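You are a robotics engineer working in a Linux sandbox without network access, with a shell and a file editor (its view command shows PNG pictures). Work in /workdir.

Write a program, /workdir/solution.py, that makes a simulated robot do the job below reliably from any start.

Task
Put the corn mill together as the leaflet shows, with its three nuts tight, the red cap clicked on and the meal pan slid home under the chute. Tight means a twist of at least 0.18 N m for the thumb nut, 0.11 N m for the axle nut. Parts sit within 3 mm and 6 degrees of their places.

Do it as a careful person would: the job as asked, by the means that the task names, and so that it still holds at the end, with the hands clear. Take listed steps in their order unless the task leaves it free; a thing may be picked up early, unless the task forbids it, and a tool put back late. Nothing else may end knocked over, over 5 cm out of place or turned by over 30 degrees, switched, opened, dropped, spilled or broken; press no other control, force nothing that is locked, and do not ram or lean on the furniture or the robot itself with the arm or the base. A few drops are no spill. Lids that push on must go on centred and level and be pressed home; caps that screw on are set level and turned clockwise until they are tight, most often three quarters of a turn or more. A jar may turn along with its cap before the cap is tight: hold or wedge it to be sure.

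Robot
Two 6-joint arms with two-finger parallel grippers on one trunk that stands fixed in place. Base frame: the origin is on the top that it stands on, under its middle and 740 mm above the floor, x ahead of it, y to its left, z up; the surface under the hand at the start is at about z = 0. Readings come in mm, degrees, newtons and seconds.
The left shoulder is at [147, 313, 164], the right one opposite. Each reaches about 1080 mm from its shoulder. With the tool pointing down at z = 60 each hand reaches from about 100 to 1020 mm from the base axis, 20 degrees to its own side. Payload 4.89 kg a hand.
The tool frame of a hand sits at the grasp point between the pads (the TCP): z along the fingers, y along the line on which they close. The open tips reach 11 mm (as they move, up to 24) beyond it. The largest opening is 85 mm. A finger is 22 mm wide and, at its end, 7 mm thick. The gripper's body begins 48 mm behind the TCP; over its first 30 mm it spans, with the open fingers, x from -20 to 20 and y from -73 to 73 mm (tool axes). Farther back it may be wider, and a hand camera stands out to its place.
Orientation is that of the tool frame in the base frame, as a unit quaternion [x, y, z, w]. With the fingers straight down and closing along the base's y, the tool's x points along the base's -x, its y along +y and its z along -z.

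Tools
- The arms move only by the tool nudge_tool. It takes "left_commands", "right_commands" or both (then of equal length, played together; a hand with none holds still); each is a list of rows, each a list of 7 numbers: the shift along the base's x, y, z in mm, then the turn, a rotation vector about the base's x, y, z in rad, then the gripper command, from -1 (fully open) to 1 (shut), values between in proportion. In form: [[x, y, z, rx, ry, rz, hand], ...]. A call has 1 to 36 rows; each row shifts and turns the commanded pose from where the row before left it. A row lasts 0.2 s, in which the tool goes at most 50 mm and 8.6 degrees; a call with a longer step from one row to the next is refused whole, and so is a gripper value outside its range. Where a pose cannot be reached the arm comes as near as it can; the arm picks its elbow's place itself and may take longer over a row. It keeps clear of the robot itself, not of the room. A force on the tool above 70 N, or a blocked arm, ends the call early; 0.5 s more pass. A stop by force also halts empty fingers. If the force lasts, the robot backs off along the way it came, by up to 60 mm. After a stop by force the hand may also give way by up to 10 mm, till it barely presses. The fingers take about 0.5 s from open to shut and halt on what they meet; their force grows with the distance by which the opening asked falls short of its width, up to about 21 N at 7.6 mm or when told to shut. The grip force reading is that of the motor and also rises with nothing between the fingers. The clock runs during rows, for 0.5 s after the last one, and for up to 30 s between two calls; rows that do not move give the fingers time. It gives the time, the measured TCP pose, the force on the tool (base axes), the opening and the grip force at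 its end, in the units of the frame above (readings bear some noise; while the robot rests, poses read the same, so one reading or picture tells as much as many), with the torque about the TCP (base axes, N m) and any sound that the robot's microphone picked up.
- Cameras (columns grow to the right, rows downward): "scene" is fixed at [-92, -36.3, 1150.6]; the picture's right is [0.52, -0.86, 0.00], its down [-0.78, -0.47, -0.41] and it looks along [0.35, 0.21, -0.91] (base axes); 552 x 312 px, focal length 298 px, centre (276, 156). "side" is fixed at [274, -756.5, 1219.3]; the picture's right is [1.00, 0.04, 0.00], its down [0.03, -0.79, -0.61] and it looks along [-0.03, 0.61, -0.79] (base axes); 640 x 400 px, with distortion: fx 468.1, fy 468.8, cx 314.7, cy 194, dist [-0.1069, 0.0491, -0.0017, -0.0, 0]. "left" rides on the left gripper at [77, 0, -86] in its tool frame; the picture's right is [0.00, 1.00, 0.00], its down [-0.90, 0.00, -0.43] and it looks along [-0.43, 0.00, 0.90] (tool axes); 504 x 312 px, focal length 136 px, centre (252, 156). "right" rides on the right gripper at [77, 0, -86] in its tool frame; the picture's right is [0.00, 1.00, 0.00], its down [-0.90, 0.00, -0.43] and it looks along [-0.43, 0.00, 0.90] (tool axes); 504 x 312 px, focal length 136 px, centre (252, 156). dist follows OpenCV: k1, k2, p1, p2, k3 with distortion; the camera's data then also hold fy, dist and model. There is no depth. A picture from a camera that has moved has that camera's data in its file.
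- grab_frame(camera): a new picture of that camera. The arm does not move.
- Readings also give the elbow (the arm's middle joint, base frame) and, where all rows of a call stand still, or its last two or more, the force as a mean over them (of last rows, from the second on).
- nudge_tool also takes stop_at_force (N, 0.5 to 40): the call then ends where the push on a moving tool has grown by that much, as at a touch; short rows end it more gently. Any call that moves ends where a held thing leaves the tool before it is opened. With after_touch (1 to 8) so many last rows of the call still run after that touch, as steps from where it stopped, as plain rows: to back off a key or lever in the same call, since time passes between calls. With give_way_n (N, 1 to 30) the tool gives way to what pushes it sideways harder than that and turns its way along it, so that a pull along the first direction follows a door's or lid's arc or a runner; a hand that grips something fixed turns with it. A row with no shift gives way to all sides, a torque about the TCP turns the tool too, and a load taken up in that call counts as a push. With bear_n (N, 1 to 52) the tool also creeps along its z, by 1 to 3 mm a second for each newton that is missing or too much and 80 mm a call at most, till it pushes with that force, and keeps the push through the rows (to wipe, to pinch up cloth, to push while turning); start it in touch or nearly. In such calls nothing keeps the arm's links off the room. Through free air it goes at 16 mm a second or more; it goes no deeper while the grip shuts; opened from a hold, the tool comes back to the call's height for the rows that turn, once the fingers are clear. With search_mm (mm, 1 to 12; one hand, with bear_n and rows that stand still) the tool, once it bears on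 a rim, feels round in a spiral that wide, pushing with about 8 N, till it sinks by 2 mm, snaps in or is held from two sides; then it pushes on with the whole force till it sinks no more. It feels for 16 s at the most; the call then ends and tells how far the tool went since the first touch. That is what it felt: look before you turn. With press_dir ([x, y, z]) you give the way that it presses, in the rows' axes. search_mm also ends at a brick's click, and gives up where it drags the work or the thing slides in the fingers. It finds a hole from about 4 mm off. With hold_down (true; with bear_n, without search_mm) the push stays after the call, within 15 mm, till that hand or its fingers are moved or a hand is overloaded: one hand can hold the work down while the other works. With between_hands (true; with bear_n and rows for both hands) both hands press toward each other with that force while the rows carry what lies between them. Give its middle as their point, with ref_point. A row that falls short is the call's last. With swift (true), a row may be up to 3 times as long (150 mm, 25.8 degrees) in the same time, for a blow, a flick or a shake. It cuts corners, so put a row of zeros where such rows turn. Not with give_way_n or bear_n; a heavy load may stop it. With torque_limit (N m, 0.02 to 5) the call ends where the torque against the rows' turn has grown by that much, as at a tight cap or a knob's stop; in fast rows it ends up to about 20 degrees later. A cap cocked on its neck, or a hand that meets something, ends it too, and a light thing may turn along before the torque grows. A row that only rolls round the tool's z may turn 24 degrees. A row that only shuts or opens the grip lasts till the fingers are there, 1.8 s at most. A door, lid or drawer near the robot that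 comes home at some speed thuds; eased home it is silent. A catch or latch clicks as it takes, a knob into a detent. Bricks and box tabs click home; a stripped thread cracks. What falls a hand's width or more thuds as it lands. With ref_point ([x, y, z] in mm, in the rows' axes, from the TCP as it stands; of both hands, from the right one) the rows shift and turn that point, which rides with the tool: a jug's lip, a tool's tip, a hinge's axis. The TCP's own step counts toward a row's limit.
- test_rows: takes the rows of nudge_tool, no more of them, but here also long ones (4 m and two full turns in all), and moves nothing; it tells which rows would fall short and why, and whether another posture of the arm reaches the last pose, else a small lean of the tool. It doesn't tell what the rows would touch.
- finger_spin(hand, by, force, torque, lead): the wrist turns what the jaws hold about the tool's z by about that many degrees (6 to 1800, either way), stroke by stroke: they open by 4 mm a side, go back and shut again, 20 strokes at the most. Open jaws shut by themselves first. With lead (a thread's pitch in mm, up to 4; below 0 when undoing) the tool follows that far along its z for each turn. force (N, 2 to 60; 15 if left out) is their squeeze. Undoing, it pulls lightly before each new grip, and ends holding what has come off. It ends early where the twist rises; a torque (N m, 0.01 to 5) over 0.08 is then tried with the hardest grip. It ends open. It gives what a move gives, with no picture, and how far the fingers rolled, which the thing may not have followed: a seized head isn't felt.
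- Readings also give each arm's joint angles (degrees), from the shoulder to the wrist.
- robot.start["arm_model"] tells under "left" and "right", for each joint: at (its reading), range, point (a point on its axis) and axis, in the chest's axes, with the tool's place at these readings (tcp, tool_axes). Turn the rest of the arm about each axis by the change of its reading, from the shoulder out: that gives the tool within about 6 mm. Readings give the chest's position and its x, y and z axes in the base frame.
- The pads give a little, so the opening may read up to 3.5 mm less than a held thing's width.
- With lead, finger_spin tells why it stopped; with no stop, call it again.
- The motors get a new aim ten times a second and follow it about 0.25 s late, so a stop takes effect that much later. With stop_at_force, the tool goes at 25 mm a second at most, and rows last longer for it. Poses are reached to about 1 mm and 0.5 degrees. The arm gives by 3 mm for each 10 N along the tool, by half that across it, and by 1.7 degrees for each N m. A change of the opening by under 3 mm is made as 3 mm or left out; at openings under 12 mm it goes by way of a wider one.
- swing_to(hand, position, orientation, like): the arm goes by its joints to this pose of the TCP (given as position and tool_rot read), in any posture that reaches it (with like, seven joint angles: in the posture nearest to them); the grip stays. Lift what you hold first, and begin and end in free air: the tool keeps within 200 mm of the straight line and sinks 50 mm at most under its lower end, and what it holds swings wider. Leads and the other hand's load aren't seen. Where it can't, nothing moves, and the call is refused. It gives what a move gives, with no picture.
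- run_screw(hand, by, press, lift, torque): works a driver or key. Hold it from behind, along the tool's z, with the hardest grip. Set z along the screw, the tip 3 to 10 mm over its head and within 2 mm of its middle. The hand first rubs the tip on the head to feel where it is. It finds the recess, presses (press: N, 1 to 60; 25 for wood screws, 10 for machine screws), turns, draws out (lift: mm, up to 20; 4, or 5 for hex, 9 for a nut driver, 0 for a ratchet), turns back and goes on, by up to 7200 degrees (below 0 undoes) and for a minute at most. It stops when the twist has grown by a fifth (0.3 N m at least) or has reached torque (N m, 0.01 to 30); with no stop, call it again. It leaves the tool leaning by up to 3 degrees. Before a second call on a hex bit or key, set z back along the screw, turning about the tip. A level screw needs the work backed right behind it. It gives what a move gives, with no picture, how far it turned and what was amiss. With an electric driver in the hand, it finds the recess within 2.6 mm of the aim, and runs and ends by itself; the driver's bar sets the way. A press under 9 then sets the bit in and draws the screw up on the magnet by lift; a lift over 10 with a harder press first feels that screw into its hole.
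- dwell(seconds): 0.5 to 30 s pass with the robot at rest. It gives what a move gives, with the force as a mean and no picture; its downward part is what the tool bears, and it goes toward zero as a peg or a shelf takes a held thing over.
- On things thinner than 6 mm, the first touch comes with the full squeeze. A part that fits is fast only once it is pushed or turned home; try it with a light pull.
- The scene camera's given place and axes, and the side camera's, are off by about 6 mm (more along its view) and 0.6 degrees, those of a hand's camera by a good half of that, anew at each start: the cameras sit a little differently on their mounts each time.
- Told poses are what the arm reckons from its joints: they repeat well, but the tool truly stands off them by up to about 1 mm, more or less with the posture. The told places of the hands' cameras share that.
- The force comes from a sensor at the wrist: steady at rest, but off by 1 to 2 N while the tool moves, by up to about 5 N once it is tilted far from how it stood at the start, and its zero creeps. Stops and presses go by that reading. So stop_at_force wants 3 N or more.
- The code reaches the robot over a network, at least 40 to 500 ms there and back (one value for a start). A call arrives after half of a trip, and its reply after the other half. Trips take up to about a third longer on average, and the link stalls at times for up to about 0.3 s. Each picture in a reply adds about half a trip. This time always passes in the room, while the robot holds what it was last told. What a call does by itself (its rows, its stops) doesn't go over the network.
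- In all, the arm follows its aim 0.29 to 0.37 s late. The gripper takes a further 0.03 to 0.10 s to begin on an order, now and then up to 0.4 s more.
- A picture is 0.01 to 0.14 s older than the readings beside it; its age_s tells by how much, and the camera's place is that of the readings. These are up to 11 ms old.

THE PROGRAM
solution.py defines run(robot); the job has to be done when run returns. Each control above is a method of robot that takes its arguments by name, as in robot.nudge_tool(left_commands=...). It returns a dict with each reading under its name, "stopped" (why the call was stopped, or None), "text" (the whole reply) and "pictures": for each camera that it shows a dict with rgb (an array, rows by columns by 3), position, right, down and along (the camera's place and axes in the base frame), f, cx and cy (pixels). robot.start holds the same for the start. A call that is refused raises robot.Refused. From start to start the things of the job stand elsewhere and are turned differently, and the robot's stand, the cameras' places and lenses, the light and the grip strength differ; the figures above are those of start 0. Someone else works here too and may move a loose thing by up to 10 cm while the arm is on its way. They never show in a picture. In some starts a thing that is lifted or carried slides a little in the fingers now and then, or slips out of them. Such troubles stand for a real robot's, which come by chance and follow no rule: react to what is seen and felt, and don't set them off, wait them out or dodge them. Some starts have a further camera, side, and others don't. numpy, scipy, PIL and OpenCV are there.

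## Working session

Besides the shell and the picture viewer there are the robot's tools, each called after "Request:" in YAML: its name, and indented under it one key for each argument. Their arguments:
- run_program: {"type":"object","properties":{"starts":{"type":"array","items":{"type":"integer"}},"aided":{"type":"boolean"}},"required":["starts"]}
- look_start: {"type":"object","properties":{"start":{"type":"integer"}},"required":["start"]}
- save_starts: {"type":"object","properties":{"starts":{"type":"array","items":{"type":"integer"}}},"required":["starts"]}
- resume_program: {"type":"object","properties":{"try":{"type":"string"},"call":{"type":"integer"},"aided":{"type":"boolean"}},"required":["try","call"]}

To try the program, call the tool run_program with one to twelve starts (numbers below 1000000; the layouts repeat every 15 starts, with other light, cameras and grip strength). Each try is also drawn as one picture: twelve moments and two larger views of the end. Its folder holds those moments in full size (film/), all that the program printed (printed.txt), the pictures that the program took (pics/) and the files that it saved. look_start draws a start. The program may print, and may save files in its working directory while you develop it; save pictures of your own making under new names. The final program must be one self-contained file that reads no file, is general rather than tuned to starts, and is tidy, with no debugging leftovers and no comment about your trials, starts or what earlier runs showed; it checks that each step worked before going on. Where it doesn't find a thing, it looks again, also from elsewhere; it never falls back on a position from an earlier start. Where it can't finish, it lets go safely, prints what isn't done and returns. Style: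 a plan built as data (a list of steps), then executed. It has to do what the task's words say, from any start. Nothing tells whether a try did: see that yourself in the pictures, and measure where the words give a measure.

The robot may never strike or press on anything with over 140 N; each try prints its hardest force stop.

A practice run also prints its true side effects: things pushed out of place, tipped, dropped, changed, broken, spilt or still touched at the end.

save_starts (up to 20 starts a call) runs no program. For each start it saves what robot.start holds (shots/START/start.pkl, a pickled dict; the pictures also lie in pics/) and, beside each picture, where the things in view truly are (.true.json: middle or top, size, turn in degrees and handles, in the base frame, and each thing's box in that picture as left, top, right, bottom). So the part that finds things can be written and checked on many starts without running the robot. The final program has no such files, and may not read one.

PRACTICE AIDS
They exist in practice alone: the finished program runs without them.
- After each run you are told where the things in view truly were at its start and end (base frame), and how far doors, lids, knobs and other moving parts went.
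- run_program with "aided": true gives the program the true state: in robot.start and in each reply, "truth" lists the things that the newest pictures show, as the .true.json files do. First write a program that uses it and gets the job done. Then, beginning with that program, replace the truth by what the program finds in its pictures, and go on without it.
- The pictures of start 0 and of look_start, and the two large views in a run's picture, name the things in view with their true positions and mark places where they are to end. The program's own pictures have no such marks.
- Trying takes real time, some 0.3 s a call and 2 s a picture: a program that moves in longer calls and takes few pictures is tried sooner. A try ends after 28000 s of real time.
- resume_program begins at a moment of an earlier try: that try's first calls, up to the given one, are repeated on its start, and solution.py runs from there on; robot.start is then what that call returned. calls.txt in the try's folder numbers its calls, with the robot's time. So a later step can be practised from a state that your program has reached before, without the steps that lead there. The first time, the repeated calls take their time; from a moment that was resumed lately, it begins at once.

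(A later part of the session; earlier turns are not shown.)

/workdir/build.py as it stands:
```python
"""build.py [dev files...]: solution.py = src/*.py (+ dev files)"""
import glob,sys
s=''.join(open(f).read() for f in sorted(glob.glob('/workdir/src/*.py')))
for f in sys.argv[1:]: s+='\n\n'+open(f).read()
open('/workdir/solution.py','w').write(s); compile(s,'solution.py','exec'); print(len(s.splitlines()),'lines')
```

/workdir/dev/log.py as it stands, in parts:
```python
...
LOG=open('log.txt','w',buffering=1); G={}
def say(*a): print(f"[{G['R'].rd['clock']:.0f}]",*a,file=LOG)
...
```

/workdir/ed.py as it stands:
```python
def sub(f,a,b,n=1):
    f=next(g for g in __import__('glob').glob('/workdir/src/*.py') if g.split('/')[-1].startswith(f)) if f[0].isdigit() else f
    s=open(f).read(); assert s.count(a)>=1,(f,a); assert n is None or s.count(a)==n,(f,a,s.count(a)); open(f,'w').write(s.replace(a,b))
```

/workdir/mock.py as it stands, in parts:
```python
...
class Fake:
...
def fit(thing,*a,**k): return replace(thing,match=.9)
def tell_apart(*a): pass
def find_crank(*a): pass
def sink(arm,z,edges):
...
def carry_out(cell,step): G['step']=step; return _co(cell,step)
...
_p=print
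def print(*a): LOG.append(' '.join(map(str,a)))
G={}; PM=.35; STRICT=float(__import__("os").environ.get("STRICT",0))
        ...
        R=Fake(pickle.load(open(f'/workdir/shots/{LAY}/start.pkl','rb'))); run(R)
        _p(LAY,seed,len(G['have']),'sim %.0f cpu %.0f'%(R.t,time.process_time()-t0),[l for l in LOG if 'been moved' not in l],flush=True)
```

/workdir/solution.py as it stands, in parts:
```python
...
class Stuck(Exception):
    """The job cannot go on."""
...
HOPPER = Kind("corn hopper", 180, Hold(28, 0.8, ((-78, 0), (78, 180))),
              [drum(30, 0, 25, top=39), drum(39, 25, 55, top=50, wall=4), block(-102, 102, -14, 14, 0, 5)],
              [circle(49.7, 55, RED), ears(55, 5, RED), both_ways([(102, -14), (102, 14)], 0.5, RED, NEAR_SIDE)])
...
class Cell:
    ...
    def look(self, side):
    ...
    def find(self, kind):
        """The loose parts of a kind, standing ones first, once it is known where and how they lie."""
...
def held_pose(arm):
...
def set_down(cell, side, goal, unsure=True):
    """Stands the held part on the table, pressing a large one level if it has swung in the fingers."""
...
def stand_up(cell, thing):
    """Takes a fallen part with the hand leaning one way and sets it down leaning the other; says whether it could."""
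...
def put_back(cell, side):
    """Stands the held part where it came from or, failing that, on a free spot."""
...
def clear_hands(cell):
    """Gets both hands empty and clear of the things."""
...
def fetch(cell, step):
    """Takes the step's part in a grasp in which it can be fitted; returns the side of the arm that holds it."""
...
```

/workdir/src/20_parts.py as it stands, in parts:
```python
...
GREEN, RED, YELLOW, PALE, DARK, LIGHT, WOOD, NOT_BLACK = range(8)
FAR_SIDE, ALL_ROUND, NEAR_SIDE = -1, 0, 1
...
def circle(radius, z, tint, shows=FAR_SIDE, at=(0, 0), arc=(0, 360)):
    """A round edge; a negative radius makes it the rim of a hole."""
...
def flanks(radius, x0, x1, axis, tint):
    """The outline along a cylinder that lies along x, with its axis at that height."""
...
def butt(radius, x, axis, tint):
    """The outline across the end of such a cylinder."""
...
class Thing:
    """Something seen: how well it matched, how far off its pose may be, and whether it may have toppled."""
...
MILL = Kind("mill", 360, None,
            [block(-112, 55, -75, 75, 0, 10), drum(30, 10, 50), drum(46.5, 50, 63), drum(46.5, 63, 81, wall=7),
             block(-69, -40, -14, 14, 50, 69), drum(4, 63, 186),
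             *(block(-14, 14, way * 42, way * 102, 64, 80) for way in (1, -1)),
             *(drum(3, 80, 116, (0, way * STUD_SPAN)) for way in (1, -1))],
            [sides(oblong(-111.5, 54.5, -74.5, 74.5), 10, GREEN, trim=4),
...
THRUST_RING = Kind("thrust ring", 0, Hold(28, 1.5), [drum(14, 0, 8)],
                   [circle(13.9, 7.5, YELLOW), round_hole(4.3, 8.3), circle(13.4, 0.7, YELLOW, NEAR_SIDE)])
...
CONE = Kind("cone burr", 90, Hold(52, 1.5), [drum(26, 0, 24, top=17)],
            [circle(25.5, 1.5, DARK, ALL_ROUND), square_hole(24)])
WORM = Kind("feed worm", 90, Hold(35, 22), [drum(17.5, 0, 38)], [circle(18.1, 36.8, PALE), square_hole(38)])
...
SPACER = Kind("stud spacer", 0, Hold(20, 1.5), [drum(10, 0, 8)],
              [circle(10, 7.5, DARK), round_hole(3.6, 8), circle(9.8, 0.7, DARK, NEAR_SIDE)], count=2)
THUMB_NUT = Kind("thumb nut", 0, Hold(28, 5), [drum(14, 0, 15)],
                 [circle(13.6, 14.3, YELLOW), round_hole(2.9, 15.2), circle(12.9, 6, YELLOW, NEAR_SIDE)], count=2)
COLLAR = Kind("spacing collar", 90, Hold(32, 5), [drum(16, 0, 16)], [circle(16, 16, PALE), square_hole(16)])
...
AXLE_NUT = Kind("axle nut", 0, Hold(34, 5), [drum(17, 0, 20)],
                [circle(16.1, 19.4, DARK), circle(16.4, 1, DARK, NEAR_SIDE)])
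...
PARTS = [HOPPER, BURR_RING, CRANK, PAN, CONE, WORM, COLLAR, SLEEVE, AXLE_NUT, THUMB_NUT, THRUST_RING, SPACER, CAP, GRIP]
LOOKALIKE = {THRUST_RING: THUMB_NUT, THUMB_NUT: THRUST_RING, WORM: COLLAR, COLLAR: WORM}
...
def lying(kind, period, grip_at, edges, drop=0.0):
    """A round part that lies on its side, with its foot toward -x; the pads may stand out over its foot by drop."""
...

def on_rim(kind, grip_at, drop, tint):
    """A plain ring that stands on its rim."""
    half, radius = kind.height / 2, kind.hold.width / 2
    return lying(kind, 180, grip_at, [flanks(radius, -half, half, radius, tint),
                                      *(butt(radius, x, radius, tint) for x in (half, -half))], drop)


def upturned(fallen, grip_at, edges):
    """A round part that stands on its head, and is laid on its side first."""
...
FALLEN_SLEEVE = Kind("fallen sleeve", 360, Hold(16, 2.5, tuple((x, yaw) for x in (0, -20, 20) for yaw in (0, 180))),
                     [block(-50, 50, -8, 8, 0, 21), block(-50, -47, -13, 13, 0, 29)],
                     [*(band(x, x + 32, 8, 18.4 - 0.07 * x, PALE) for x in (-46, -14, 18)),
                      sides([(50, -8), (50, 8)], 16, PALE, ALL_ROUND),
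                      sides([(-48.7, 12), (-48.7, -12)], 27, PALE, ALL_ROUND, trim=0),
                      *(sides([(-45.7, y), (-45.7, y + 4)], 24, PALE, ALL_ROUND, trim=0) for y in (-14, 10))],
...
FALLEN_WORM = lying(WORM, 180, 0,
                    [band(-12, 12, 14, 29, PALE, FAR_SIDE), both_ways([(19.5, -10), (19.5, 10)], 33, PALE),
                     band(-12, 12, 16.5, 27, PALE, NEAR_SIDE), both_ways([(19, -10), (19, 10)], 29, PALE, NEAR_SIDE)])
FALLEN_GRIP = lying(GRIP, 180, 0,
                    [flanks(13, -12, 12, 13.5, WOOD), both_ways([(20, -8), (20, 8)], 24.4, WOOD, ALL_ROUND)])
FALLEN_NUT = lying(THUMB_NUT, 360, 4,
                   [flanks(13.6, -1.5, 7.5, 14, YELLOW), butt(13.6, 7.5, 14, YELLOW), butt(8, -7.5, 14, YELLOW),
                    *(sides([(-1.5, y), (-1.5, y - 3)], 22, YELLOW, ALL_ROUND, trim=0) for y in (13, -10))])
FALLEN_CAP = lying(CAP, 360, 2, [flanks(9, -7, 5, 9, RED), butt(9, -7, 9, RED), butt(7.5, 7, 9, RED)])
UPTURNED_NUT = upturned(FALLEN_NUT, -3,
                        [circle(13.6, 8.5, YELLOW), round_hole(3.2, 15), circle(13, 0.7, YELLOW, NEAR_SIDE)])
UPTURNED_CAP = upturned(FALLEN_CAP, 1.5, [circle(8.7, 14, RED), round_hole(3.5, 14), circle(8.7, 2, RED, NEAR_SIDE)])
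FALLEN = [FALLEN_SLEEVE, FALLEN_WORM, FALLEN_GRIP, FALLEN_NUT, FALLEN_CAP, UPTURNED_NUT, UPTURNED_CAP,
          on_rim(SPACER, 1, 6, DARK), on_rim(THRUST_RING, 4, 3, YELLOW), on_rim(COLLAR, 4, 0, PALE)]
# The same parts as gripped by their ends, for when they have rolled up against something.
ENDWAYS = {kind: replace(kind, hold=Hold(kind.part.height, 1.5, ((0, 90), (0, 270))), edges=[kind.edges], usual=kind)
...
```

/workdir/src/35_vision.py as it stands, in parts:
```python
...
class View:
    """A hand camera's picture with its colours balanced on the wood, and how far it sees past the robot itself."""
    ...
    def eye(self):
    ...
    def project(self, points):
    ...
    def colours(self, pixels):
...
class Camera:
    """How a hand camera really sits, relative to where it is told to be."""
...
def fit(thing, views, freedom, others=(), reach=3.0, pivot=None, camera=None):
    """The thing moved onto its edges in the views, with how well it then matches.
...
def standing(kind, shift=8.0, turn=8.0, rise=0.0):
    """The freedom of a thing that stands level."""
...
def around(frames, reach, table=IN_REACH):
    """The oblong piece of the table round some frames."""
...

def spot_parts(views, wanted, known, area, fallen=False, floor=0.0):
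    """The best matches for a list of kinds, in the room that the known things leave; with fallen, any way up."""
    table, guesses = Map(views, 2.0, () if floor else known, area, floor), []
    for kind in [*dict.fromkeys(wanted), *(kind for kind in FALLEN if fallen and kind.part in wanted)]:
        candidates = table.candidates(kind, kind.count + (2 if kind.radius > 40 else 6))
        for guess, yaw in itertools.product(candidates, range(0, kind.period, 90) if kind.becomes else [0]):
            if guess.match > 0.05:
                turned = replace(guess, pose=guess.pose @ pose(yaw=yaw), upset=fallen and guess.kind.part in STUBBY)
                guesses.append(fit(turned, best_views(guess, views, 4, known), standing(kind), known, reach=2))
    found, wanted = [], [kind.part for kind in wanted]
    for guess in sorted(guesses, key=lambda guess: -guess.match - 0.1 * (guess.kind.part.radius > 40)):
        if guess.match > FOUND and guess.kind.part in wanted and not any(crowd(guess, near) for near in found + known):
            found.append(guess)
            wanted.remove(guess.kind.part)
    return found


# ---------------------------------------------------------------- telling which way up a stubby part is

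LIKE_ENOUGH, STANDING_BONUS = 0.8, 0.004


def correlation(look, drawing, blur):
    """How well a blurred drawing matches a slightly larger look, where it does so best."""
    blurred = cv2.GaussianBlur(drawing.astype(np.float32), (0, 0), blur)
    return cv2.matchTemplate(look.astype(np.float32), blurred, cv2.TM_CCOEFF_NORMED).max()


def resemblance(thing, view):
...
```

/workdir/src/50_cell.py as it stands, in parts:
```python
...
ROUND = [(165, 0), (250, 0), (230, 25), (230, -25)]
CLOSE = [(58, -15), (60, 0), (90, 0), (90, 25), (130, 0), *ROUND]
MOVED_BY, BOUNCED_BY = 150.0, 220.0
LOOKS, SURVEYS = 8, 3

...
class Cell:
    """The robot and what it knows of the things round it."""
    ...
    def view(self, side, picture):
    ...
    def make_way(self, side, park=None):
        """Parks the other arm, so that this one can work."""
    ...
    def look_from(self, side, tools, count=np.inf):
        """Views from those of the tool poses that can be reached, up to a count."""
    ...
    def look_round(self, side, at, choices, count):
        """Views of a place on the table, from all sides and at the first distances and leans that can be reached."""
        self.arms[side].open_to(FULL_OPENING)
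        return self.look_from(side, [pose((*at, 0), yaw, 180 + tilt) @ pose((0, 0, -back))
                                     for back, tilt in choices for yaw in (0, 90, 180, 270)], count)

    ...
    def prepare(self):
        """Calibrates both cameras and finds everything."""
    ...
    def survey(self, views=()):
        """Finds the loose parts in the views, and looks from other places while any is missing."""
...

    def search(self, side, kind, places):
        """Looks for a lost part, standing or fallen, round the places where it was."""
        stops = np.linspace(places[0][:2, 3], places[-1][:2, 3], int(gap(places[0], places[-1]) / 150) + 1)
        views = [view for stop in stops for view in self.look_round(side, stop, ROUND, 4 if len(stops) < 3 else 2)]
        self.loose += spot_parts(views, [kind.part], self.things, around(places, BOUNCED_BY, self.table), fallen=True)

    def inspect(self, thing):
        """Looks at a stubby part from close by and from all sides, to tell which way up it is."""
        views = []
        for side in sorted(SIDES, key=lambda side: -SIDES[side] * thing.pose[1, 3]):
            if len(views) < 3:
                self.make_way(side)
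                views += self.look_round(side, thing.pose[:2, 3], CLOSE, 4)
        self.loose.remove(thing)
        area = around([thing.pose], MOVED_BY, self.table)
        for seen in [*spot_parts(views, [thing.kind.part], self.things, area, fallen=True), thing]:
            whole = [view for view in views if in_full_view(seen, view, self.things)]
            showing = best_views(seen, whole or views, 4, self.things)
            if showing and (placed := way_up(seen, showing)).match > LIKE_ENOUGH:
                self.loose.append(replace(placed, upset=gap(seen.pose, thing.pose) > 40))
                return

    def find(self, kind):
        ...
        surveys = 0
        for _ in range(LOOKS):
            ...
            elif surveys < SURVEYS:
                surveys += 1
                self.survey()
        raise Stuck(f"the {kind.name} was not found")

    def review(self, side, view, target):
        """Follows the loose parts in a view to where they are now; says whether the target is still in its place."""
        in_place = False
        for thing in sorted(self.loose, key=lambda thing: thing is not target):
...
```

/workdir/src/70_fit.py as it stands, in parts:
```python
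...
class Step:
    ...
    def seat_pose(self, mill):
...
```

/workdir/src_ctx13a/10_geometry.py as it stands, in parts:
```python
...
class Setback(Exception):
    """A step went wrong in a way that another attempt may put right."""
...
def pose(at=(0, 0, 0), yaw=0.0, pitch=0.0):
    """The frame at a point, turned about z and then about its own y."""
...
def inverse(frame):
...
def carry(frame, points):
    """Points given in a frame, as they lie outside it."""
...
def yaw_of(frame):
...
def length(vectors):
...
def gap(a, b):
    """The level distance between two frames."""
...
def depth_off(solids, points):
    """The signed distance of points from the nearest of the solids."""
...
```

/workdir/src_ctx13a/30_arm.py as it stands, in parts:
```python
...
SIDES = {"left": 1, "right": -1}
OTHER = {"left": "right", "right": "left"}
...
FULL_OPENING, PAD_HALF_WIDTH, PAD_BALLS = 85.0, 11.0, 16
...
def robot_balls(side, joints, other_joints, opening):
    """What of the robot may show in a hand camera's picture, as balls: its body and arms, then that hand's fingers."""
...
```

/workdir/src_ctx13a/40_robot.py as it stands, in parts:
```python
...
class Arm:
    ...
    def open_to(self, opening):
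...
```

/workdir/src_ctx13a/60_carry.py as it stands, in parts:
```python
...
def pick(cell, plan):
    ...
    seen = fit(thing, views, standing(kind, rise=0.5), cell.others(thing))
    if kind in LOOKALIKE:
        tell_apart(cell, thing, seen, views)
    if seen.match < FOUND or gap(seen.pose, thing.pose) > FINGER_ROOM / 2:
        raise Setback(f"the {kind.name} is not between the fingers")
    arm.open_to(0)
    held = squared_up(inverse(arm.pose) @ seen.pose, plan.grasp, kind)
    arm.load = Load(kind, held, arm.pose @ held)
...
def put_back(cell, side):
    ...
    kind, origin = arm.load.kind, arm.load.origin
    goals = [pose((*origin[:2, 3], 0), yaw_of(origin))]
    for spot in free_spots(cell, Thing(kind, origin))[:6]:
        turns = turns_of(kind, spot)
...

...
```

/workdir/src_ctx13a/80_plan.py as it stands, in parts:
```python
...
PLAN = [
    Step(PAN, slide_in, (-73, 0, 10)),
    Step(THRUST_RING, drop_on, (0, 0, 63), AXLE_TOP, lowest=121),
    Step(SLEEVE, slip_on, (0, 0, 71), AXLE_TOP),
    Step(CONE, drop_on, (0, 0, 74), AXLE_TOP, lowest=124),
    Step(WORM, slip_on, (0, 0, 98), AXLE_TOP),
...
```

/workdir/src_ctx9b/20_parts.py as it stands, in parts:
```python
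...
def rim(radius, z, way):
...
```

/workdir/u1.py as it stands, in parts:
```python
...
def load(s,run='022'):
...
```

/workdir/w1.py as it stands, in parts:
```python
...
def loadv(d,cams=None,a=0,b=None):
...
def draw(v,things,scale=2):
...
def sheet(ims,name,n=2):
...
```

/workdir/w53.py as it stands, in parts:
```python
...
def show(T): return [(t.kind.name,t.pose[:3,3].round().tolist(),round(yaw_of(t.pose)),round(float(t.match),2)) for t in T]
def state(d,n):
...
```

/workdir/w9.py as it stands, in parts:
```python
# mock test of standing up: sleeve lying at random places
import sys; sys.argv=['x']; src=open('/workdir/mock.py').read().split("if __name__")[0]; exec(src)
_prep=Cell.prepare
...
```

View /workdir/v/s74.png

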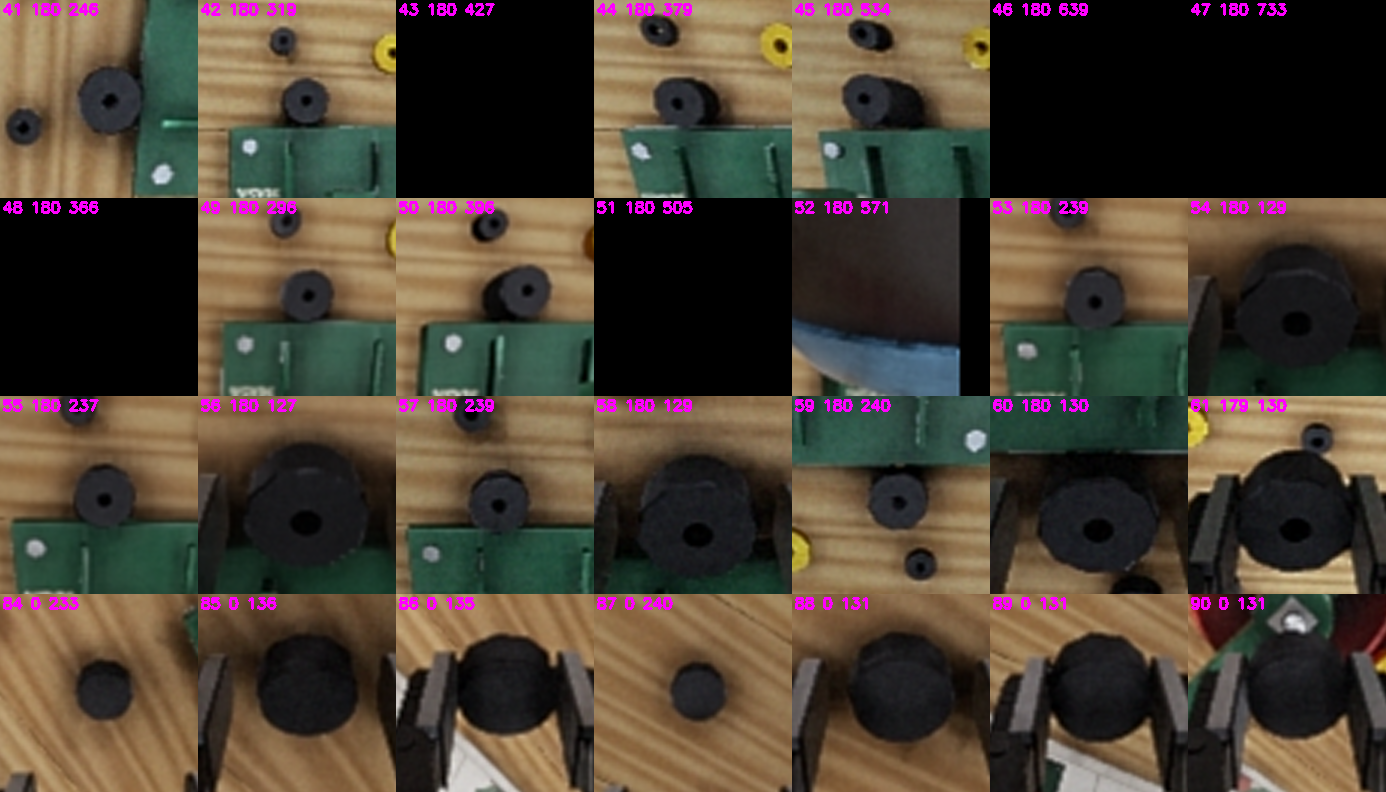

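```bash
cd /workdir; cat > e13d.py <<'EOF'
from ed import sub
sub('20','''def on_rim(kind, grip_at, drop, tint):
    """A plain ring that stands on its rim."""
    half, radius = kind.height / 2, kind.hold.width / 2
    return lying(kind, 180, grip_at, [flanks(radius, -half, half, radius, tint),
                                      *(butt(radius, x, radius, tint) for x in (half, -half))], drop)
''','''def on_rim(kind, period, grip_at, tint, drop=0.0):
    """A short, plain cylinder that stands on its rim."""
    half, radius = kind.height / 2, kind.hold.width / 2
    edges = [flanks(radius, -half, half, radius, tint), *(butt(radius, x, radius, tint) for x in (half, -half))]
    return lying(kind, period, grip_at, edges, drop)
''')
sub('20','''FALLEN = [FALLEN_SLEEVE, FALLEN_WORM, FALLEN_GRIP, FALLEN_NUT, FALLEN_CAP, UPTURNED_NUT, UPTURNED_CAP,
          on_rim(SPACER, 1, 6, DARK), on_rim(THRUST_RING, 4, 3, YELLOW), on_rim(COLLAR, 4, 0, PALE)]
''','''FALLEN_AXLE_NUT = on_rim(AXLE_NUT, 360, 2, DARK)
UPTURNED_AXLE_NUT = upturned(FALLEN_AXLE_NUT, -3, [AXLE_NUT.edges])
FALLEN = [FALLEN_SLEEVE, FALLEN_WORM, FALLEN_GRIP, FALLEN_NUT, FALLEN_CAP, FALLEN_AXLE_NUT, UPTURNED_NUT, UPTURNED_CAP,
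          on_rim(SPACER, 180, 1, DARK, 6), on_rim(THRUST_RING, 180, 4, YELLOW, 3), on_rim(COLLAR, 180, 4, PALE)]
''')
sub('35','''# ---------------------------------------------------------------- telling which way up a stubby part is

LIKE_ENOUGH, STANDING_BONUS = 0.8, 0.004

''','''# ---------------------------------------------------------------- telling which way up a stubby part is

LIKE_ENOUGH, STANDING_BONUS = 0.8, 0.004


def shade_of_middle(thing, view):
    """How bright the middle of a part's top is against the rest of it."""
    middle, rest = (carry(thing.pose, circle(radius, thing.kind.height, DARK)[None, :, :3]) for radius in (1.5, 9))
    return np.median(view.colours(view.project(middle))) / np.median(view.colours(view.project(rest)))

''')
sub('60','''    if kind in LOOKALIKE:
        tell_apart(cell, thing, seen, views)
''','''    if kind in LOOKALIKE:
        tell_apart(cell, thing, seen, views)
    if kind is AXLE_NUT and shade_of_middle(seen, views[-1]) < 0.5:
        thing.kind = UPTURNED_AXLE_NUT
        raise Setback("the axle nut stands on its head")
''')
sub('50','''MOVED_BY, BOUNCED_BY = 150.0, 220.0
''','''# The heights on the mill at which a dropped part may come to rest.
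LEDGES = (10, 80, 92, 97)
MOVED_BY, BOUNCED_BY = 150.0, 220.0
''')
sub('50','''        """Views of a place on the table, from all sides and at the first distances and leans that can be reached."""
        self.arms[side].open_to(FULL_OPENING)
        return self.look_from(side, [pose((*at, 0), yaw, 180 + tilt) @ pose((0, 0, -back))
''','''        """Views of a place, from all sides and at the first distances and leans that can be reached."""
        self.arms[side].open_to(FULL_OPENING)
        return self.look_from(side, [pose(at, yaw, 180 + tilt) @ pose((0, 0, -back))
''')
sub('50','''        """Looks for a lost part, standing or fallen, round the places where it was."""
        stops = np.linspace(places[0][:2, 3], places[-1][:2, 3], int(gap(places[0], places[-1]) / 150) + 1)
        views = [view for stop in stops for view in self.look_round(side, stop, ROUND, 4 if len(stops) < 3 else 2)]
        self.loose += spot_parts(views, [kind.part], self.things, around(places, BOUNCED_BY, self.table), fallen=True)
''','''        """Looks for a lost part, standing or fallen, round the places where it was, and on the mill if that is near."""
        stops = np.linspace(places[0][:3, 3], places[-1][:3, 3], int(gap(places[0], places[-1]) / 150) + 1) * [1, 1, 0]
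        views = [view for stop in stops for view in self.look_round(side, stop, ROUND, 4 if len(stops) < 3 else 2)]
        found = spot_parts(views, [kind.part], self.things, around(places, BOUNCED_BY, self.table), fallen=True)
        for floor in LEDGES if length(stops - self.mill.pose[:3, 3]).min() < 130 else ():
            on_mill = spot_parts(views, [kind.part], self.things, around([self.mill.pose], 125), True, floor)
            found += [thing for thing in on_mill if any(bears(below, thing) for below in self.fixed)]
        self.loose += sorted(found, key=lambda thing: thing.match)[-1:]
''')
sub('50',"self.look_round(side, thing.pose[:2, 3], CLOSE, 4)","self.look_round(side, thing.pose[:3, 3], CLOSE, 4)")
sub('50','''                surveys += 1
                self.survey()
''','''                surveys += 1
                self.survey()
                if not any(thing.kind.part is kind for thing in self.loose):
                    side = list(SIDES)[surveys % 2]
                    self.make_way(side)
                    self.search(side, kind, [self.mill.pose])
''')
sub('35','''def spot_parts(''','''def bears(below, thing):
    """Whether a thing stands on another one."""
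    depths = depth_off(below.kind.solids, carry(inverse(below.pose) @ thing.pose, [(0, 0, -2), (0, 0, 3)]))
    return depths[0] < min(depths[1], thing.kind.radius / 2)


def spot_parts(''')
sub('60','''    goals = [pose((*origin[:2, 3], 0), yaw_of(origin))]
''','''    goals = [pose((*origin[:2, 3], 0), yaw_of(origin))] if origin[2, 3] < LEDGES[0] - 2 else []
''')
sub('mock.py','def tell_apart(*a): pass','def tell_apart(*a): pass\ndef shade_of_middle(*a): return 1')
EOF
python e13d.py; python lint.py; sed -n 60,70p src/35_vision.py; cat > w55.py <<'EOF'
exec(open('/workdir/w53.py').read().split("if __name__")[0])
from multiprocessing import Pool
def one(d):
    out=[]
    fs=sorted(glob.glob(f'runs/{d}/state*.pkl'))
    if not fs: return out
    S=pickle.load(open(fs[0],'rb')); cams={h:Camera() for h in SIDES}
    for h in SIDES: cams[h].correction=S['cams'][h]
    for f in sorted(glob.glob(f'runs/{d}/v*.pkl')):
        r=pickle.load(open(f,'rb'))
        if r['tag']!='pick axle nut': continue
        T=[t for t in r['truth'] if t['name']=='axle nut']
        h=r['side']; rd=r['rd']
        if not T or length(np.array(r['picture']['position'])-T[0]['centre'])>150 or rd[h+'_gripper_width']<40: continue
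        J=lambda h:np.array(rd[h+'_joint angles'],float)[[0,1,3,4,5,6]]
        v=View(r['picture'],cams[h],*robot_balls(h,J(h),J(OTHER[h]),rd[h+'_gripper_width']))
        seen=fit(Thing(AXLE_NUT,pose((*T[0]['centre'][:2],0))),[v],standing(AXLE_NUT,rise=.5))
        out.append((T[0]['tilt'],round(float(shade_of_middle(seen,v)),2)))
    return out
if __name__=='__main__':
    D=[d[5:] for d in sorted(glob.glob('runs/0[234]*')) if glob.glob(d+'/v000.pkl')]
    with Pool(2) as p: R=sum(p.map(one,D),[])
    print(sorted(R,key=lambda r:r[1]))
    V=loadv('runs/032_start74')
    for i in (54,56,58,60):
        t=[t for t in V[i].r['truth'] if t['name']=='axle nut'][0]; seen=fit(Thing(AXLE_NUT,pose((*t['centre'][:2],0))),[V[i]],standing(AXLE_NUT,rise=.5)); print(seen.match,shade_of_middle(seen,V[i]))
EOF
OMP_NUM_THREADS=1 python w55.py
```

```text
dups []
unused ['run']
unused methods []
unused attrs set()
undefined step top
undefined kind top
undefined y top
        return self.free[pixels[..., 1], pixels[..., 0]] > length(points - self.eye)

    def colours(self, pixels):
        return cv2.remap(self.image, pixels.astype(np.float32), None, cv2.INTER_CUBIC, borderMode=cv2.BORDER_REPLICATE)


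@dataclass
class Camera:
    """How a hand camera really sits, relative to where it is told to be."""
    correction: np.ndarray = field(default_factory=pose)

[(0, 0.79), (0, 0.81), (0, 0.84), (0, 0.85), (0, 0.85), (0, 0.85), (0, 0.85), (0, 0.86), (0, 0.88), (0, 0.88), (0, 0.89), (0, 0.91), (0, 0.91), (0, 0.91), (0, 0.92), (0, 0.94), (0, 0.94), (0, 0.96), (0, 0.96), (0, 0.97), (0, 0.97), (0, 0.99), (0, 1.0), (0, 1.0), (0, 1.0), (0, 1.01), (0, 1.02), (0, 1.02), (0, 1.03), (0, 1.03), (0, 1.04), (0, 1.05), (0, 1.07), (0, 1.07), (0, 1.07), (0, 1.09), (0, 1.09), (0, 1.1), (0, 1.11), (0, 1.11)]
0.1377187326407825 0.7826321
0.14107191717839904 0.8715804
0.14019059479053403 0.9169725
0.09044341666886548 0.97668886
```

```bash
cd /workdir; cat > w56.py <<'EOF'
exec(open('/workdir/w53.py').read().split("if __name__")[0])
cams={h:Camera() for h in SIDES}; V=loadv('runs/032_start74',cams); mill=Thing(MILL,pose((310,-70,0)))
for h in SIDES:
    W=[v for v in V if v.side==h and v.tag=='cal' and v.eye[2]<400][:8]
    for views,reach in ((W[:6],5),(W,2)): m=fit(mill,views,standing(MILL,rise=.7),reach=reach,camera=cams[h])
    print(m.pose[:3,3],m.match)
ims=[]
for i in (54,56,58,60):
    t=[t for t in V[i].r['truth'] if t['name']=='axle nut'][0]; seen=fit(Thing(AXLE_NUT,pose((*t['centre'][:2],0))),V[i-1:i+1],standing(AXLE_NUT,rise=.5),[m]); print(t['centre'],seen.pose[:3,3],seen.match,shade_of_middle(seen,V[i]))
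    P=carry(seen.pose,np.dstack([*np.mgrid[-10:11:2,-10:11:2],np.full((11,11),20)])); print((V[i].colours(V[i].project(P)).mean(-1)*100).round().astype(int))
    ims.append(draw(V[i],[seen],2)[100:500,300:700])
sheet(ims,'s74',4)
EOF
python w56.py
```

```text
[310.73 -70.71   0.17] 0.6697619856980049
[310.19 -69.61  -0.02] 0.7038603904803574
[180.0, -90.0, 10.0] [182.51 -88.94   0.06] 0.2762506842546679 0.08281406
[[22 21 20 21 22 21 22 23 22 21 22]
 [20 20 19 21 21 22 22 21 22 21 21]
 [20 21 21 22 22 19 23 20 21 20 18]
 [21 22 21 14  1  1  5 20 20 21 21]
 [21 21 21  6  0  1  2 18 20 20 21]
 [21 20 19  8  1  3  2 18 21 19 19]
 [19 20 19 16  5  3  8 23 22 19 19]
 [20 18 19 19 22 19 21 21 21 20 19]
 [21 20 20 21 20 20 21 20 20 20 18]
 [21 20 21 22 21 21 21 21 19 21 20]
 [20 20 21 21 21 21 21 20 20 20 20]]
[180.0, -90.0, 10.0] [182.09 -89.45  -0.09] 0.20679471079283412 0.09388137
[[21 21 22 22 22 22 22 22 22 21 22]
 [22 22 20 23 21 23 22 22 22 22 22]
 [21 23 22 22 24 25 23 22 22 20 21]
 [21 21 21 22  9  5 14 21 22 20 21]
 [21 20 21  9  1  1  1 15 21 20 21]
 [22 21 21  5  2  2  2 13 21 21 20]
 [21 21 21 15  3  2  4 19 22 20 21]
 [20 20 20 22 18 12 19 22 21 21 19]
 [20 20 20 20 22 23 22 21 21 20 19]
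 [20 21 21 22 22 22 22 22 21 20 20]
 [21 20 21 22 21 21 22 21 21 21 22]]
[180.0, -90.0, 10.0] [182.22 -90.28  -0.07] 0.2582739890885198 0.0717029
[[24 24 24 26 25 23 25 23 24 23 22]
 [22 26 22 23 24 21 23 22 24 21 22]
 [25 24 24 25 25 23 25 21 24 25 23]
 [24 23 23 23  9  6 23 21 24 25 24]
 [22 24 22  5  1  0  4 24 24 23 21]
 [22 21 23  0  3  3  1 20 24 23 27]
 [22 20 22  7  1  0  3 23 23 23 23]
 [24 24 25 24 17 12 21 23 22 20 23]
 [24 26 24 21 22 26 24 24 24 24 20]
 [23 24 23 23 23 25 25 23 23 24 21]
 [22 21 23 23 22 22 24 20 22 22 24]]
[180.0, -90.0, 10.0] [180.3  -90.08   0.46] 0.5455370948133709 0.04840103
[[28 25 26 26 27 29 27 27 26 25 23]
 [27 27 25 27 30 28 26 28 25 25 30]
 [26 25 26 26 26 29 26 28 26 28 30]
 [27 28 25 27 17  8 21 25 24 29 27]
 [26 28 26 16  2  1  3 20 23 27 27]
 [30 28 29  8  2  1  0 16 28 24 26]
 [28 25 26 17  1  2  3 23 28 26 27]
 [29 24 28 28 22 16 26 27 28 26 25]
 [27 27 25 25 27 27 28 27 25 28 27]
 [26 28 27 29 26 28 25 27 26 27 28]
 [27 28 26 29 30 29 27 27 25 27 26]]
```

View /workdir/v/s74.png

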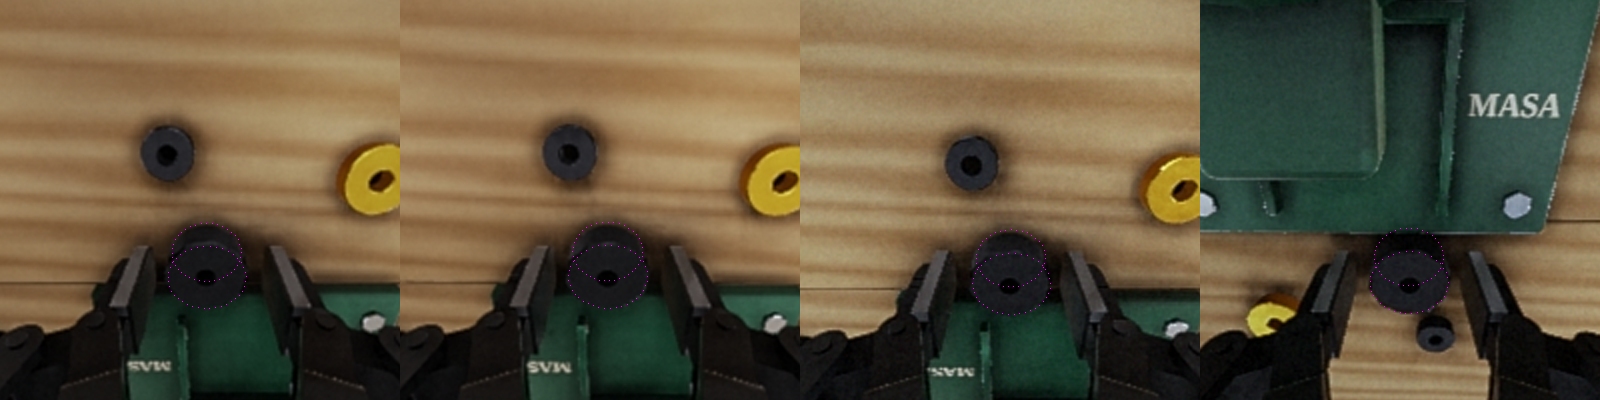

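```bash
cd /workdir; cat > e13e.py <<'EOF'
from ed import sub
sub('20',"upturned(FALLEN_AXLE_NUT, -3, [AXLE_NUT.edges])","upturned(FALLEN_AXLE_NUT, -3, [circle(16.7, 20, DARK), circle(16.2, 1, DARK, NEAR_SIDE)])")
sub('50','''    def space(self, side, without=None):
''','''    def least_match(self, thing):
        """The match from which a part counts as seen: less on or beside the mill, against which dark edges fade."""
        off = depth_off(MILL.solids, carry(inverse(self.mill.pose), thing.pose[:3, 3]))
        return FOUND * (0.6 if off < thing.kind.hold.width / 2 + 10 else 1)

    def space(self, side, without=None):
''')
sub('50',"if seen.match <= FOUND:","if seen.match <= self.least_match(thing):")
sub('60',"if seen.match < FOUND or gap","if seen.match < cell.least_match(thing) or gap")
EOF
python e13e.py; cat > w57.py <<'EOF'
exec(open('/workdir/w53.py').read().split("if __name__")[0])
import re
from multiprocessing import Pool
FOUND=.2
def one(job):
    d,n,t0,t1=job; S,V,fixed,loose=state(d,n); out=[]
    W=[v for v in V if t0<v.r['rd']['clock']<t1 and gap(pose(v.eye),S['mill'])<260]
    for kind in PARTS:
        if kind.count-sum(t.kind is kind for t in fixed)<1: continue
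        for fl in LEDGES:
            f=spot_parts(W,[kind],fixed+[t for t in loose if t.kind is not kind],around([S['mill']],125),True,fl)
            for t in f: out.append(f"{d} n{n} {len(W)} {show([t])} borne {any(bears(b,t) for b in fixed)} rel {(t.pose[:2,3]-S['mill'][:2,3]).round()}")
    return out
if __name__=='__main__':
    J=[('044_start180',3,276,330),('044_start180',3,340,458),('044_start186',8,483,602),('044_start186',7,415,463),('044_start184',1,0,90)]
    with Pool(2) as p:
        for o in p.imap(one,J): print('\n'.join(o))
EOF
OMP_NUM_THREADS=1 python w57.py
```

```text
044_start180 n3 7 [('cone burr', [265.0, 169.0, 80.0], 78, 0.37)] borne True rel [ 5. 40.]
044_start180 n3 7 [('fallen spacing collar', [199.0, 102.0, 80.0], 91, 0.23)] borne False rel [-61. -28.]
044_start180 n3 7 [('spacing collar', [265.0, 170.0, 92.0], 75, 0.4)] borne False rel [ 5. 41.]
044_start180 n3 7 [('spacing collar', [265.0, 172.0, 97.0], 75, 0.24)] borne False rel [ 5. 43.]
044_start180 n3 7 [('axle nut', [364.0, 117.0, 10.0], 0, 0.3)] borne False rel [104. -13.]
044_start180 n3 7 [('fallen axle nut', [206.0, 130.0, 80.0], 88, 0.26)] borne True rel [-54.   1.]
044_start180 n3 7 [('fallen axle nut', [241.0, 67.0, 92.0], -1, 0.38)] borne False rel [-19. -62.]
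044_start180 n3 7 [('fallen axle nut', [182.0, 155.0, 97.0], -89, 0.3)] borne False rel [-78.  26.]
044_start180 n3 7 [('stud spacer', [185.0, 5.0, 10.0], 0, 0.34)] borne False rel [ -75. -124.]
044_start180 n3 7 [('fallen stud spacer', [186.0, 48.0, 80.0], 148, 0.22)] borne False rel [-74. -82.]
044_start180 n3 7 [('fallen stud spacer', [268.0, 173.0, 92.0], 74, 0.22)] borne False rel [ 8. 44.]
044_start180 n3 7 [('fallen stud spacer', [198.0, 100.0, 97.0], 2, 0.24)] borne False rel [-62. -30.]
044_start180 n3 7 [('fallen grip cap', [270.0, 5.0, 10.0], -90, 0.62)] borne False rel [  10. -124.]
044_start180 n3 7 [('crank grip', [222.0, 99.0, 10.0], 0, 0.23)] borne True rel [-38. -30.]
044_start180 n3 7 [('crank grip', [188.0, 213.0, 92.0], 0, 0.39)] borne False rel [-72.  84.]
044_start180 n3 7 [('crank grip', [188.0, 210.0, 97.0], 0, 0.37)] borne False rel [-72.  81.]
044_start180 n3 6 [('cone burr', [265.0, 171.0, 80.0], 71, 0.5)] borne True rel [ 5. 41.]
044_start180 n3 6 [('cone burr', [188.0, 115.0, 92.0], 4, 0.22)] borne False rel [-72. -15.]
044_start180 n3 6 [('cone burr', [273.0, 156.0, 97.0], 71, 0.3)] borne False rel [13. 27.]
044_start180 n3 6 [('fallen feed worm', [182.0, 70.0, 10.0], 2, 0.26)] borne True rel [-78. -60.]
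044_start180 n3 6 [('feed worm', [274.0, 159.0, 80.0], 77, 0.39)] borne True rel [14. 30.]
044_start180 n3 6 [('feed worm', [281.0, 150.0, 92.0], 80, 0.3)] borne False rel [22. 21.]
044_start180 n3 6 [('fallen feed worm', [332.0, 103.0, 97.0], 87, 0.24)] borne False rel [ 72. -26.]
044_start180 n3 6 [('fallen spacing collar', [203.0, 72.0, 10.0], -2, 0.33)] borne True rel [-57. -58.]
044_start180 n3 6 [('fallen spacing collar', [180.0, 112.0, 80.0], 180, 0.25)] borne False rel [-80. -17.]
044_start180 n3 6 [('spacing collar', [267.0, 168.0, 92.0], 79, 0.52)] borne False rel [ 7. 39.]
044_start180 n3 6 [('spacing collar', [270.0, 163.0, 97.0], 71, 0.6)] borne False rel [10. 34.]
044_start180 n3 6 [('axle nut', [369.0, 109.0, 10.0], 0, 0.37)] borne False rel [109. -20.]
044_start180 n3 6 [('fallen axle nut', [203.0, 109.0, 80.0], 1, 0.42)] borne False rel [-57. -21.]
044_start180 n3 6 [('fallen axle nut', [335.0, 109.0, 92.0], 89, 0.3)] borne False rel [ 75. -20.]
044_start180 n3 6 [('fallen axle nut', [311.0, 196.0, 97.0], -90, 0.3)] borne False rel [51. 67.]
044_start180 n3 6 [('fallen stud spacer', [226.0, 109.0, 10.0], 11, 0.51)] borne True rel [-34. -21.]
044_start180 n3 6 [('fallen stud spacer', [372.0, 90.0, 80.0], 133, 0.33)] borne False rel [112. -39.]
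044_start180 n3 6 [('fallen stud spacer', [258.0, 171.0, 92.0], -106, 0.46)] borne False rel [-2. 41.]
044_start180 n3 6 [('fallen stud spacer', [270.0, 164.0, 97.0], 163, 0.41)] borne False rel [10. 34.]
044_start180 n3 6 [('fallen grip cap', [268.0, 3.0, 10.0], 159, 0.52)] borne False rel [   8. -127.]
044_start180 n3 6 [('fallen grip cap', [308.0, 2.0, 80.0], 42, 0.21)] borne False rel [  48. -127.]
044_start180 n3 6 [('fallen crank grip', [308.0, 38.0, 10.0], 177, 0.26)] borne False rel [ 48. -91.]
044_start180 n3 6 [('crank grip', [172.0, 106.0, 80.0], 0, 0.27)] borne False rel [-88. -23.]
044_start180 n3 6 [('crank grip', [174.0, 97.0, 92.0], 0, 0.26)] borne False rel [-86. -33.]
044_start180 n3 6 [('crank grip', [175.0, 93.0, 97.0], 0, 0.26)] borne False rel [-85. -36.]
044_start186 n8 9 [('fallen axle nut', [369.0, -70.0, 10.0], -178, 0.31)] borne True rel [ 58. -50.]
044_start186 n8 9 [('fallen axle nut', [322.0, 59.0, 97.0], -179, 0.41)] borne True rel [11. 79.]
044_start186 n8 9 [('stud spacer', [201.0, 2.0, 10.0], 0, 0.31)] borne True rel [-109.   22.]
044_start186 n8 9 [('fallen stud spacer', [292.0, -104.0, 80.0], 14, 0.25)] borne True rel [-19. -84.]
044_start186 n8 9 [('fallen stud spacer', [312.0, 61.0, 97.0], 83, 0.37)] borne True rel [ 2. 81.]
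044_start186 n8 9 [('fallen grip cap', [278.0, -43.0, 92.0], -175, 0.36)] borne True rel [-33. -22.]
044_start186 n8 9 [('grip cap', [278.0, -41.0, 97.0], 0, 0.28)] borne True rel [-33. -21.]
044_start186 n8 9 [('crank grip', [232.0, -87.0, 80.0], 0, 0.2)] borne False rel [-78. -67.]
044_start186 n8 9 [('crank grip', [202.0, 15.0, 92.0], 0, 0.23)] borne False rel [-108.   36.]
044_start186 n8 9 [('crank grip', [320.0, 54.0, 97.0], 0, 0.53)] borne True rel [ 9. 74.]
044_start186 n7 4 [('spacing collar', [210.0, 77.0, 10.0], 77, 0.21)] borne False rel [-100.   98.]
044_start186 n7 4 [('fallen spacing collar', [318.0, -113.0, 97.0], 180, 0.24)] borne True rel [  7. -93.]
044_start186 n7 4 [('fallen axle nut', [243.0, 71.0, 10.0], -92, 0.32)] borne False rel [-68.  91.]
044_start186 n7 4 [('fallen stud spacer', [289.0, -134.0, 10.0], 19, 0.25)] borne False rel [ -22. -113.]
044_start186 n7 4 [('fallen stud spacer', [328.0, 76.0, 80.0], 70, 0.29)] borne True rel [18. 97.]
044_start186 n7 4 [('fallen grip cap', [226.0, -118.0, 10.0], -88, 0.55)] borne False rel [-85. -97.]
044_start186 n7 4 [('fallen grip cap', [232.0, 17.0, 80.0], 170, 0.25)] borne False rel [-78.  38.]
044_start186 n7 4 [('fallen grip cap', [247.0, 18.0, 92.0], 172, 0.24)] borne False rel [-63.  39.]
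044_start186 n7 4 [('fallen grip cap', [323.0, -97.0, 97.0], -1, 0.32)] borne True rel [ 12. -77.]
044_start186 n7 4 [('fallen crank grip', [235.0, -80.0, 10.0], 94, 0.3)] borne True rel [-76. -59.]
044_start186 n7 4 [('fallen crank grip', [316.0, 51.0, 97.0], 171, 0.27)] borne True rel [ 5. 72.]
044_start184 n1 15 [('fallen feed worm', [379.0, 203.0, 10.0], 118, 0.26)] borne False rel [ 70. 122.]
044_start184 n1 15 [('fallen feed worm', [354.0, -22.0, 97.0], 136, 0.21)] borne False rel [  44. -102.]
044_start184 n1 15 [('fallen spacing collar', [251.0, 28.0, 10.0], 1, 0.31)] borne True rel [-58. -53.]
044_start184 n1 15 [('spacing collar', [362.0, 196.0, 80.0], 60, 0.24)] borne False rel [ 53. 116.]
044_start184 n1 15 [('axle nut', [414.0, 25.0, 10.0], 0, 0.29)] borne False rel [105. -55.]
044_start184 n1 15 [('fallen axle nut', [407.0, 45.0, 80.0], 176, 0.22)] borne False rel [ 97. -36.]
044_start184 n1 15 [('fallen stud spacer', [392.0, 186.0, 10.0], 171, 0.26)] borne False rel [ 83. 106.]
044_start184 n1 15 [('fallen stud spacer', [384.0, 188.0, 80.0], 152, 0.32)] borne False rel [ 74. 108.]
044_start184 n1 15 [('fallen stud spacer', [307.0, 174.0, 92.0], 98, 0.25)] borne False rel [-2. 94.]
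044_start184 n1 15 [('fallen stud spacer', [359.0, 191.0, 97.0], 150, 0.24)] borne False rel [ 50. 111.]
044_start184 n1 15 [('crank grip', [386.0, 172.0, 10.0], 0, 0.28)] borne False rel [77. 92.]
```

```bash
cd /workdir; cat > e13f.py <<'EOF'
from ed import sub
s=open('src/50_cell.py').read()
i=s.index('    def search(self'); j=s.index('    def inspect(self')
s=s[:i]+'''    def search(self, side, kind, places):
        """Looks for a lost part, standing or fallen, round the places where it was."""
        stops = np.linspace(places[0][:3, 3], places[-1][:3, 3], int(gap(places[0], places[-1]) / 150) + 1) * [1, 1, 0]
        views = [view for stop in stops for view in self.look_round(side, stop, ROUND, 4 if len(stops) < 3 else 2)]
        self.loose += spot_parts(views, [kind.part], self.things, around(places, BOUNCED_BY, self.table), fallen=True)

    def search_mill(self, side, kind):
        """Looks for a part that has come to rest on the mill, standing or else fallen."""
        self.make_way(side)
        views = [view for x in (0, -70) for view in self.look_round(side, carry(self.mill.pose, (x, 0, 0)), ROUND, 4)]
        for fallen in (False, True):
            found = [thing for floor in LEDGES
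                     for thing in spot_parts(views, [kind], self.things, around([self.mill.pose], 125), fallen, floor)
                     if any(bears(below, thing) for below in self.fixed)]
            if found:
                return self.loose.append(max(found, key=lambda thing: thing.match))

'''+s[j:]
open('src/50_cell.py','w').write(s)
sub('50','''                    side = list(SIDES)[surveys % 2]
                    self.make_way(side)
                    self.search(side, kind, [self.mill.pose])
''','''                    self.search_mill(list(SIDES)[surveys % 2], kind)
''')
sub('50','''            if found:
                return self.loose.append(max(found, key=lambda thing: thing.match))
''','''            if found:
                self.loose.append(max(found, key=lambda thing: thing.match))
                return
''')
EOF
python e13f.py; python lint.py; cat > w58.py <<'EOF'
"""planning for the new fallen kinds and parts on the mill, in the mock"""
import sys; sys.argv=['x']
exec(open('/workdir/mock.py').read().split("if __name__")[0])
_prep=Cell.prepare
def case(lay,name,kind,at,yaw,n):
    global LAY,RNG,LOG
    LAY=lay; RNG=None; LOG=[]; G.clear(); t0=time.process_time()
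    R=Fake(pickle.load(open(f'/workdir/shots/{lay}/start.pkl','rb'))); cell=Cell(R); cell.prepare()
    for st in PLAN[:n]:
        cell.loose.remove(next(t for t in cell.loose if t.kind is st.kind)); cell.fitted.append(Thing(st.kind,st.seat_pose(cell.mill.pose),doubt=0))
    parts=[t for t in cell.loose if t.kind is PLAN[n].kind]
    for t in parts[1:]: cell.loose.remove(t)
    t=parts[0]; t.kind=kind
    t.pose=t.pose@pose(yaw=yaw) if at is None else cell.mill.pose@pose(at,yaw)
    try: carry_out(cell,PLAN[n]); r='ok'
    except Exception as e: r=repr(e)
    _p(lay,name,at,yaw,r,LOG,'cpu %.0f'%(time.process_time()-t0),flush=True)
F={k.name:k for k in FALLEN}
half=int(__import__('os').environ['H'])
C=[(0,'cone',CONE,(5,40,80),78,3),(6,'spacer',F['fallen stud spacer'],None,30,7),(3,'ring',F['fallen thrust ring'],None,70,1),(4,'collar',F['fallen spacing collar'],None,10,11),
   (8,'axle',FALLEN_AXLE_NUT,None,10,13),(9,'axle up',UPTURNED_AXLE_NUT,None,10,13),(5,'spacer plate',SPACER,(-90,55,10),0,7),(7,'nut plate',THUMB_NUT,(30,-55,10),0,9),(2,'ring ear',THRUST_RING,(0,-62,80),0,1),(10,'spacer ear',SPACER,(0,66,97),0,7),(11,'spacer2',F['fallen stud spacer'],None,100,7),(12,'worm',WORM,(0,55,80),20,4)]
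for c in C[half::2]: case(*c)
EOF
export OMP_NUM_THREADS=1; (H=0 python w58.py > m0.txt 2>&1 & H=1 python w58.py > m1.txt 2>&1; wait); cat m0.txt m1.txt | cut -c1-300
```

```text
dups []
unused ['run']
unused methods []
unused attrs set()
undefined step top
undefined kind top
undefined y top
0 cone (5, 40, 80) 78 ok [] cpu 2
3 ring None 70 ok [] cpu 3
8 axle None 10 ok [] cpu 4
5 spacer plate (-90, 55, 10) 0 ok [] cpu 2
2 ring ear (0, -62, 80) 0 ok [] cpu 2
11 spacer2 None 100 ok ['stage fallen stud spacer True'] cpu 8
6 spacer None 30 ok [] cpu 3
4 collar None 10 ok [] cpu 3
9 axle up None 10 ok [] cpu 8
7 nut plate (30, -55, 10) 0 ok ['stage thumb nut True'] cpu 10
10 spacer ear (0, 66, 97) 0 ok [] cpu 1
12 worm (0, 55, 80) 20 ok [] cpu 2
```

```bash
cd /workdir; cat > dev/x12.py <<'EOF'
_full=run
_prep2=Cell.prepare
def report(cell,kind,at,what):
    side='left' if at[1,3]>0 else 'right'
    say(what,kind.name,at[:3,3].round(),[(t['centre'],t['yaw'],t['tilt']) for t in G['R'].truth if t['name']==kind.name])
def just_back(cell,side,step):
    cell.look(side); report(cell,step.kind,held_pose(cell.arms[side]),'HELD'); put_back(cell,side); return cell.loose.pop().pose
def experiments(cell,order):
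    for kind,what in order:
        try:
            things=cell.find(kind); things.sort(key=lambda t:length(t.pose[:2,3]-[330,0]))
            for t in things[1:]: cell.loose.remove(t); cell.fitted.append(t)
            thing=things[0]; cell.attempted.clear(); step=replace(next(s for s in PLAN if s.kind is kind),skill=just_back)
            if what=='plate':
                side=fetch(cell,step); set_down(cell,side,cell.mill.pose@pose((-88,54,10) if kind is SPACER else (35,-55,10))); t=cell.loose.pop(); say('ON PLATE')
            else:
                fallen=next(k for k in FALLEN if k.becomes is kind)
                thing.kind=upturned(fallen,{SPACER:1,THRUST_RING:0}.get(kind,-3),[kind.edges])
                say('LAY',kind.name,stand_up(cell,thing))
                if what=='flip': say('LAY2',stand_up(cell,cell.loose[-1]))
                t=cell.loose.pop(); side=G['side']; cell.lost.append((side,kind,[t.pose])); cell.look(side); report(cell,kind,t.pose,'LAID')
            _co(cell,step)
        except (Stuck,Setback) as e:
            say('EXP FAILED',kind.name,e); clear_hands(cell)
_pick=pick
def pick(cell,plan): G['side']=plan.side; return _pick(cell,plan)
_co=carry_out
def prepare(self):
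    _prep2(self); h=next(t for t in self.loose if t.kind is HOPPER).pose[:2,3]
    for at,order in (((461,-480),[(SPACER,'rim'),(AXLE_NUT,'flip'),(THUMB_NUT,'plate')]),((442,-308),[(THRUST_RING,'rim'),(COLLAR,'rim'),(AXLE_NUT,'rim')]),
                     ((428,-421),[(COLLAR,'rim'),(THRUST_RING,'rim'),(SPACER,'plate')]),((482,-406),[(AXLE_NUT,'rim'),(SPACER,'rim'),(THRUST_RING,'plate')])):
        if length(h-at)<8:
            experiments(self,order); raise Stuck('experiments over')
Cell.prepare=prepare
EOF
python build.py dev/rec.py dev/log.py dev/x12.py; python -c "import ast;ast.parse(open('solution.py').read())"
```

```text
2318 lines
```

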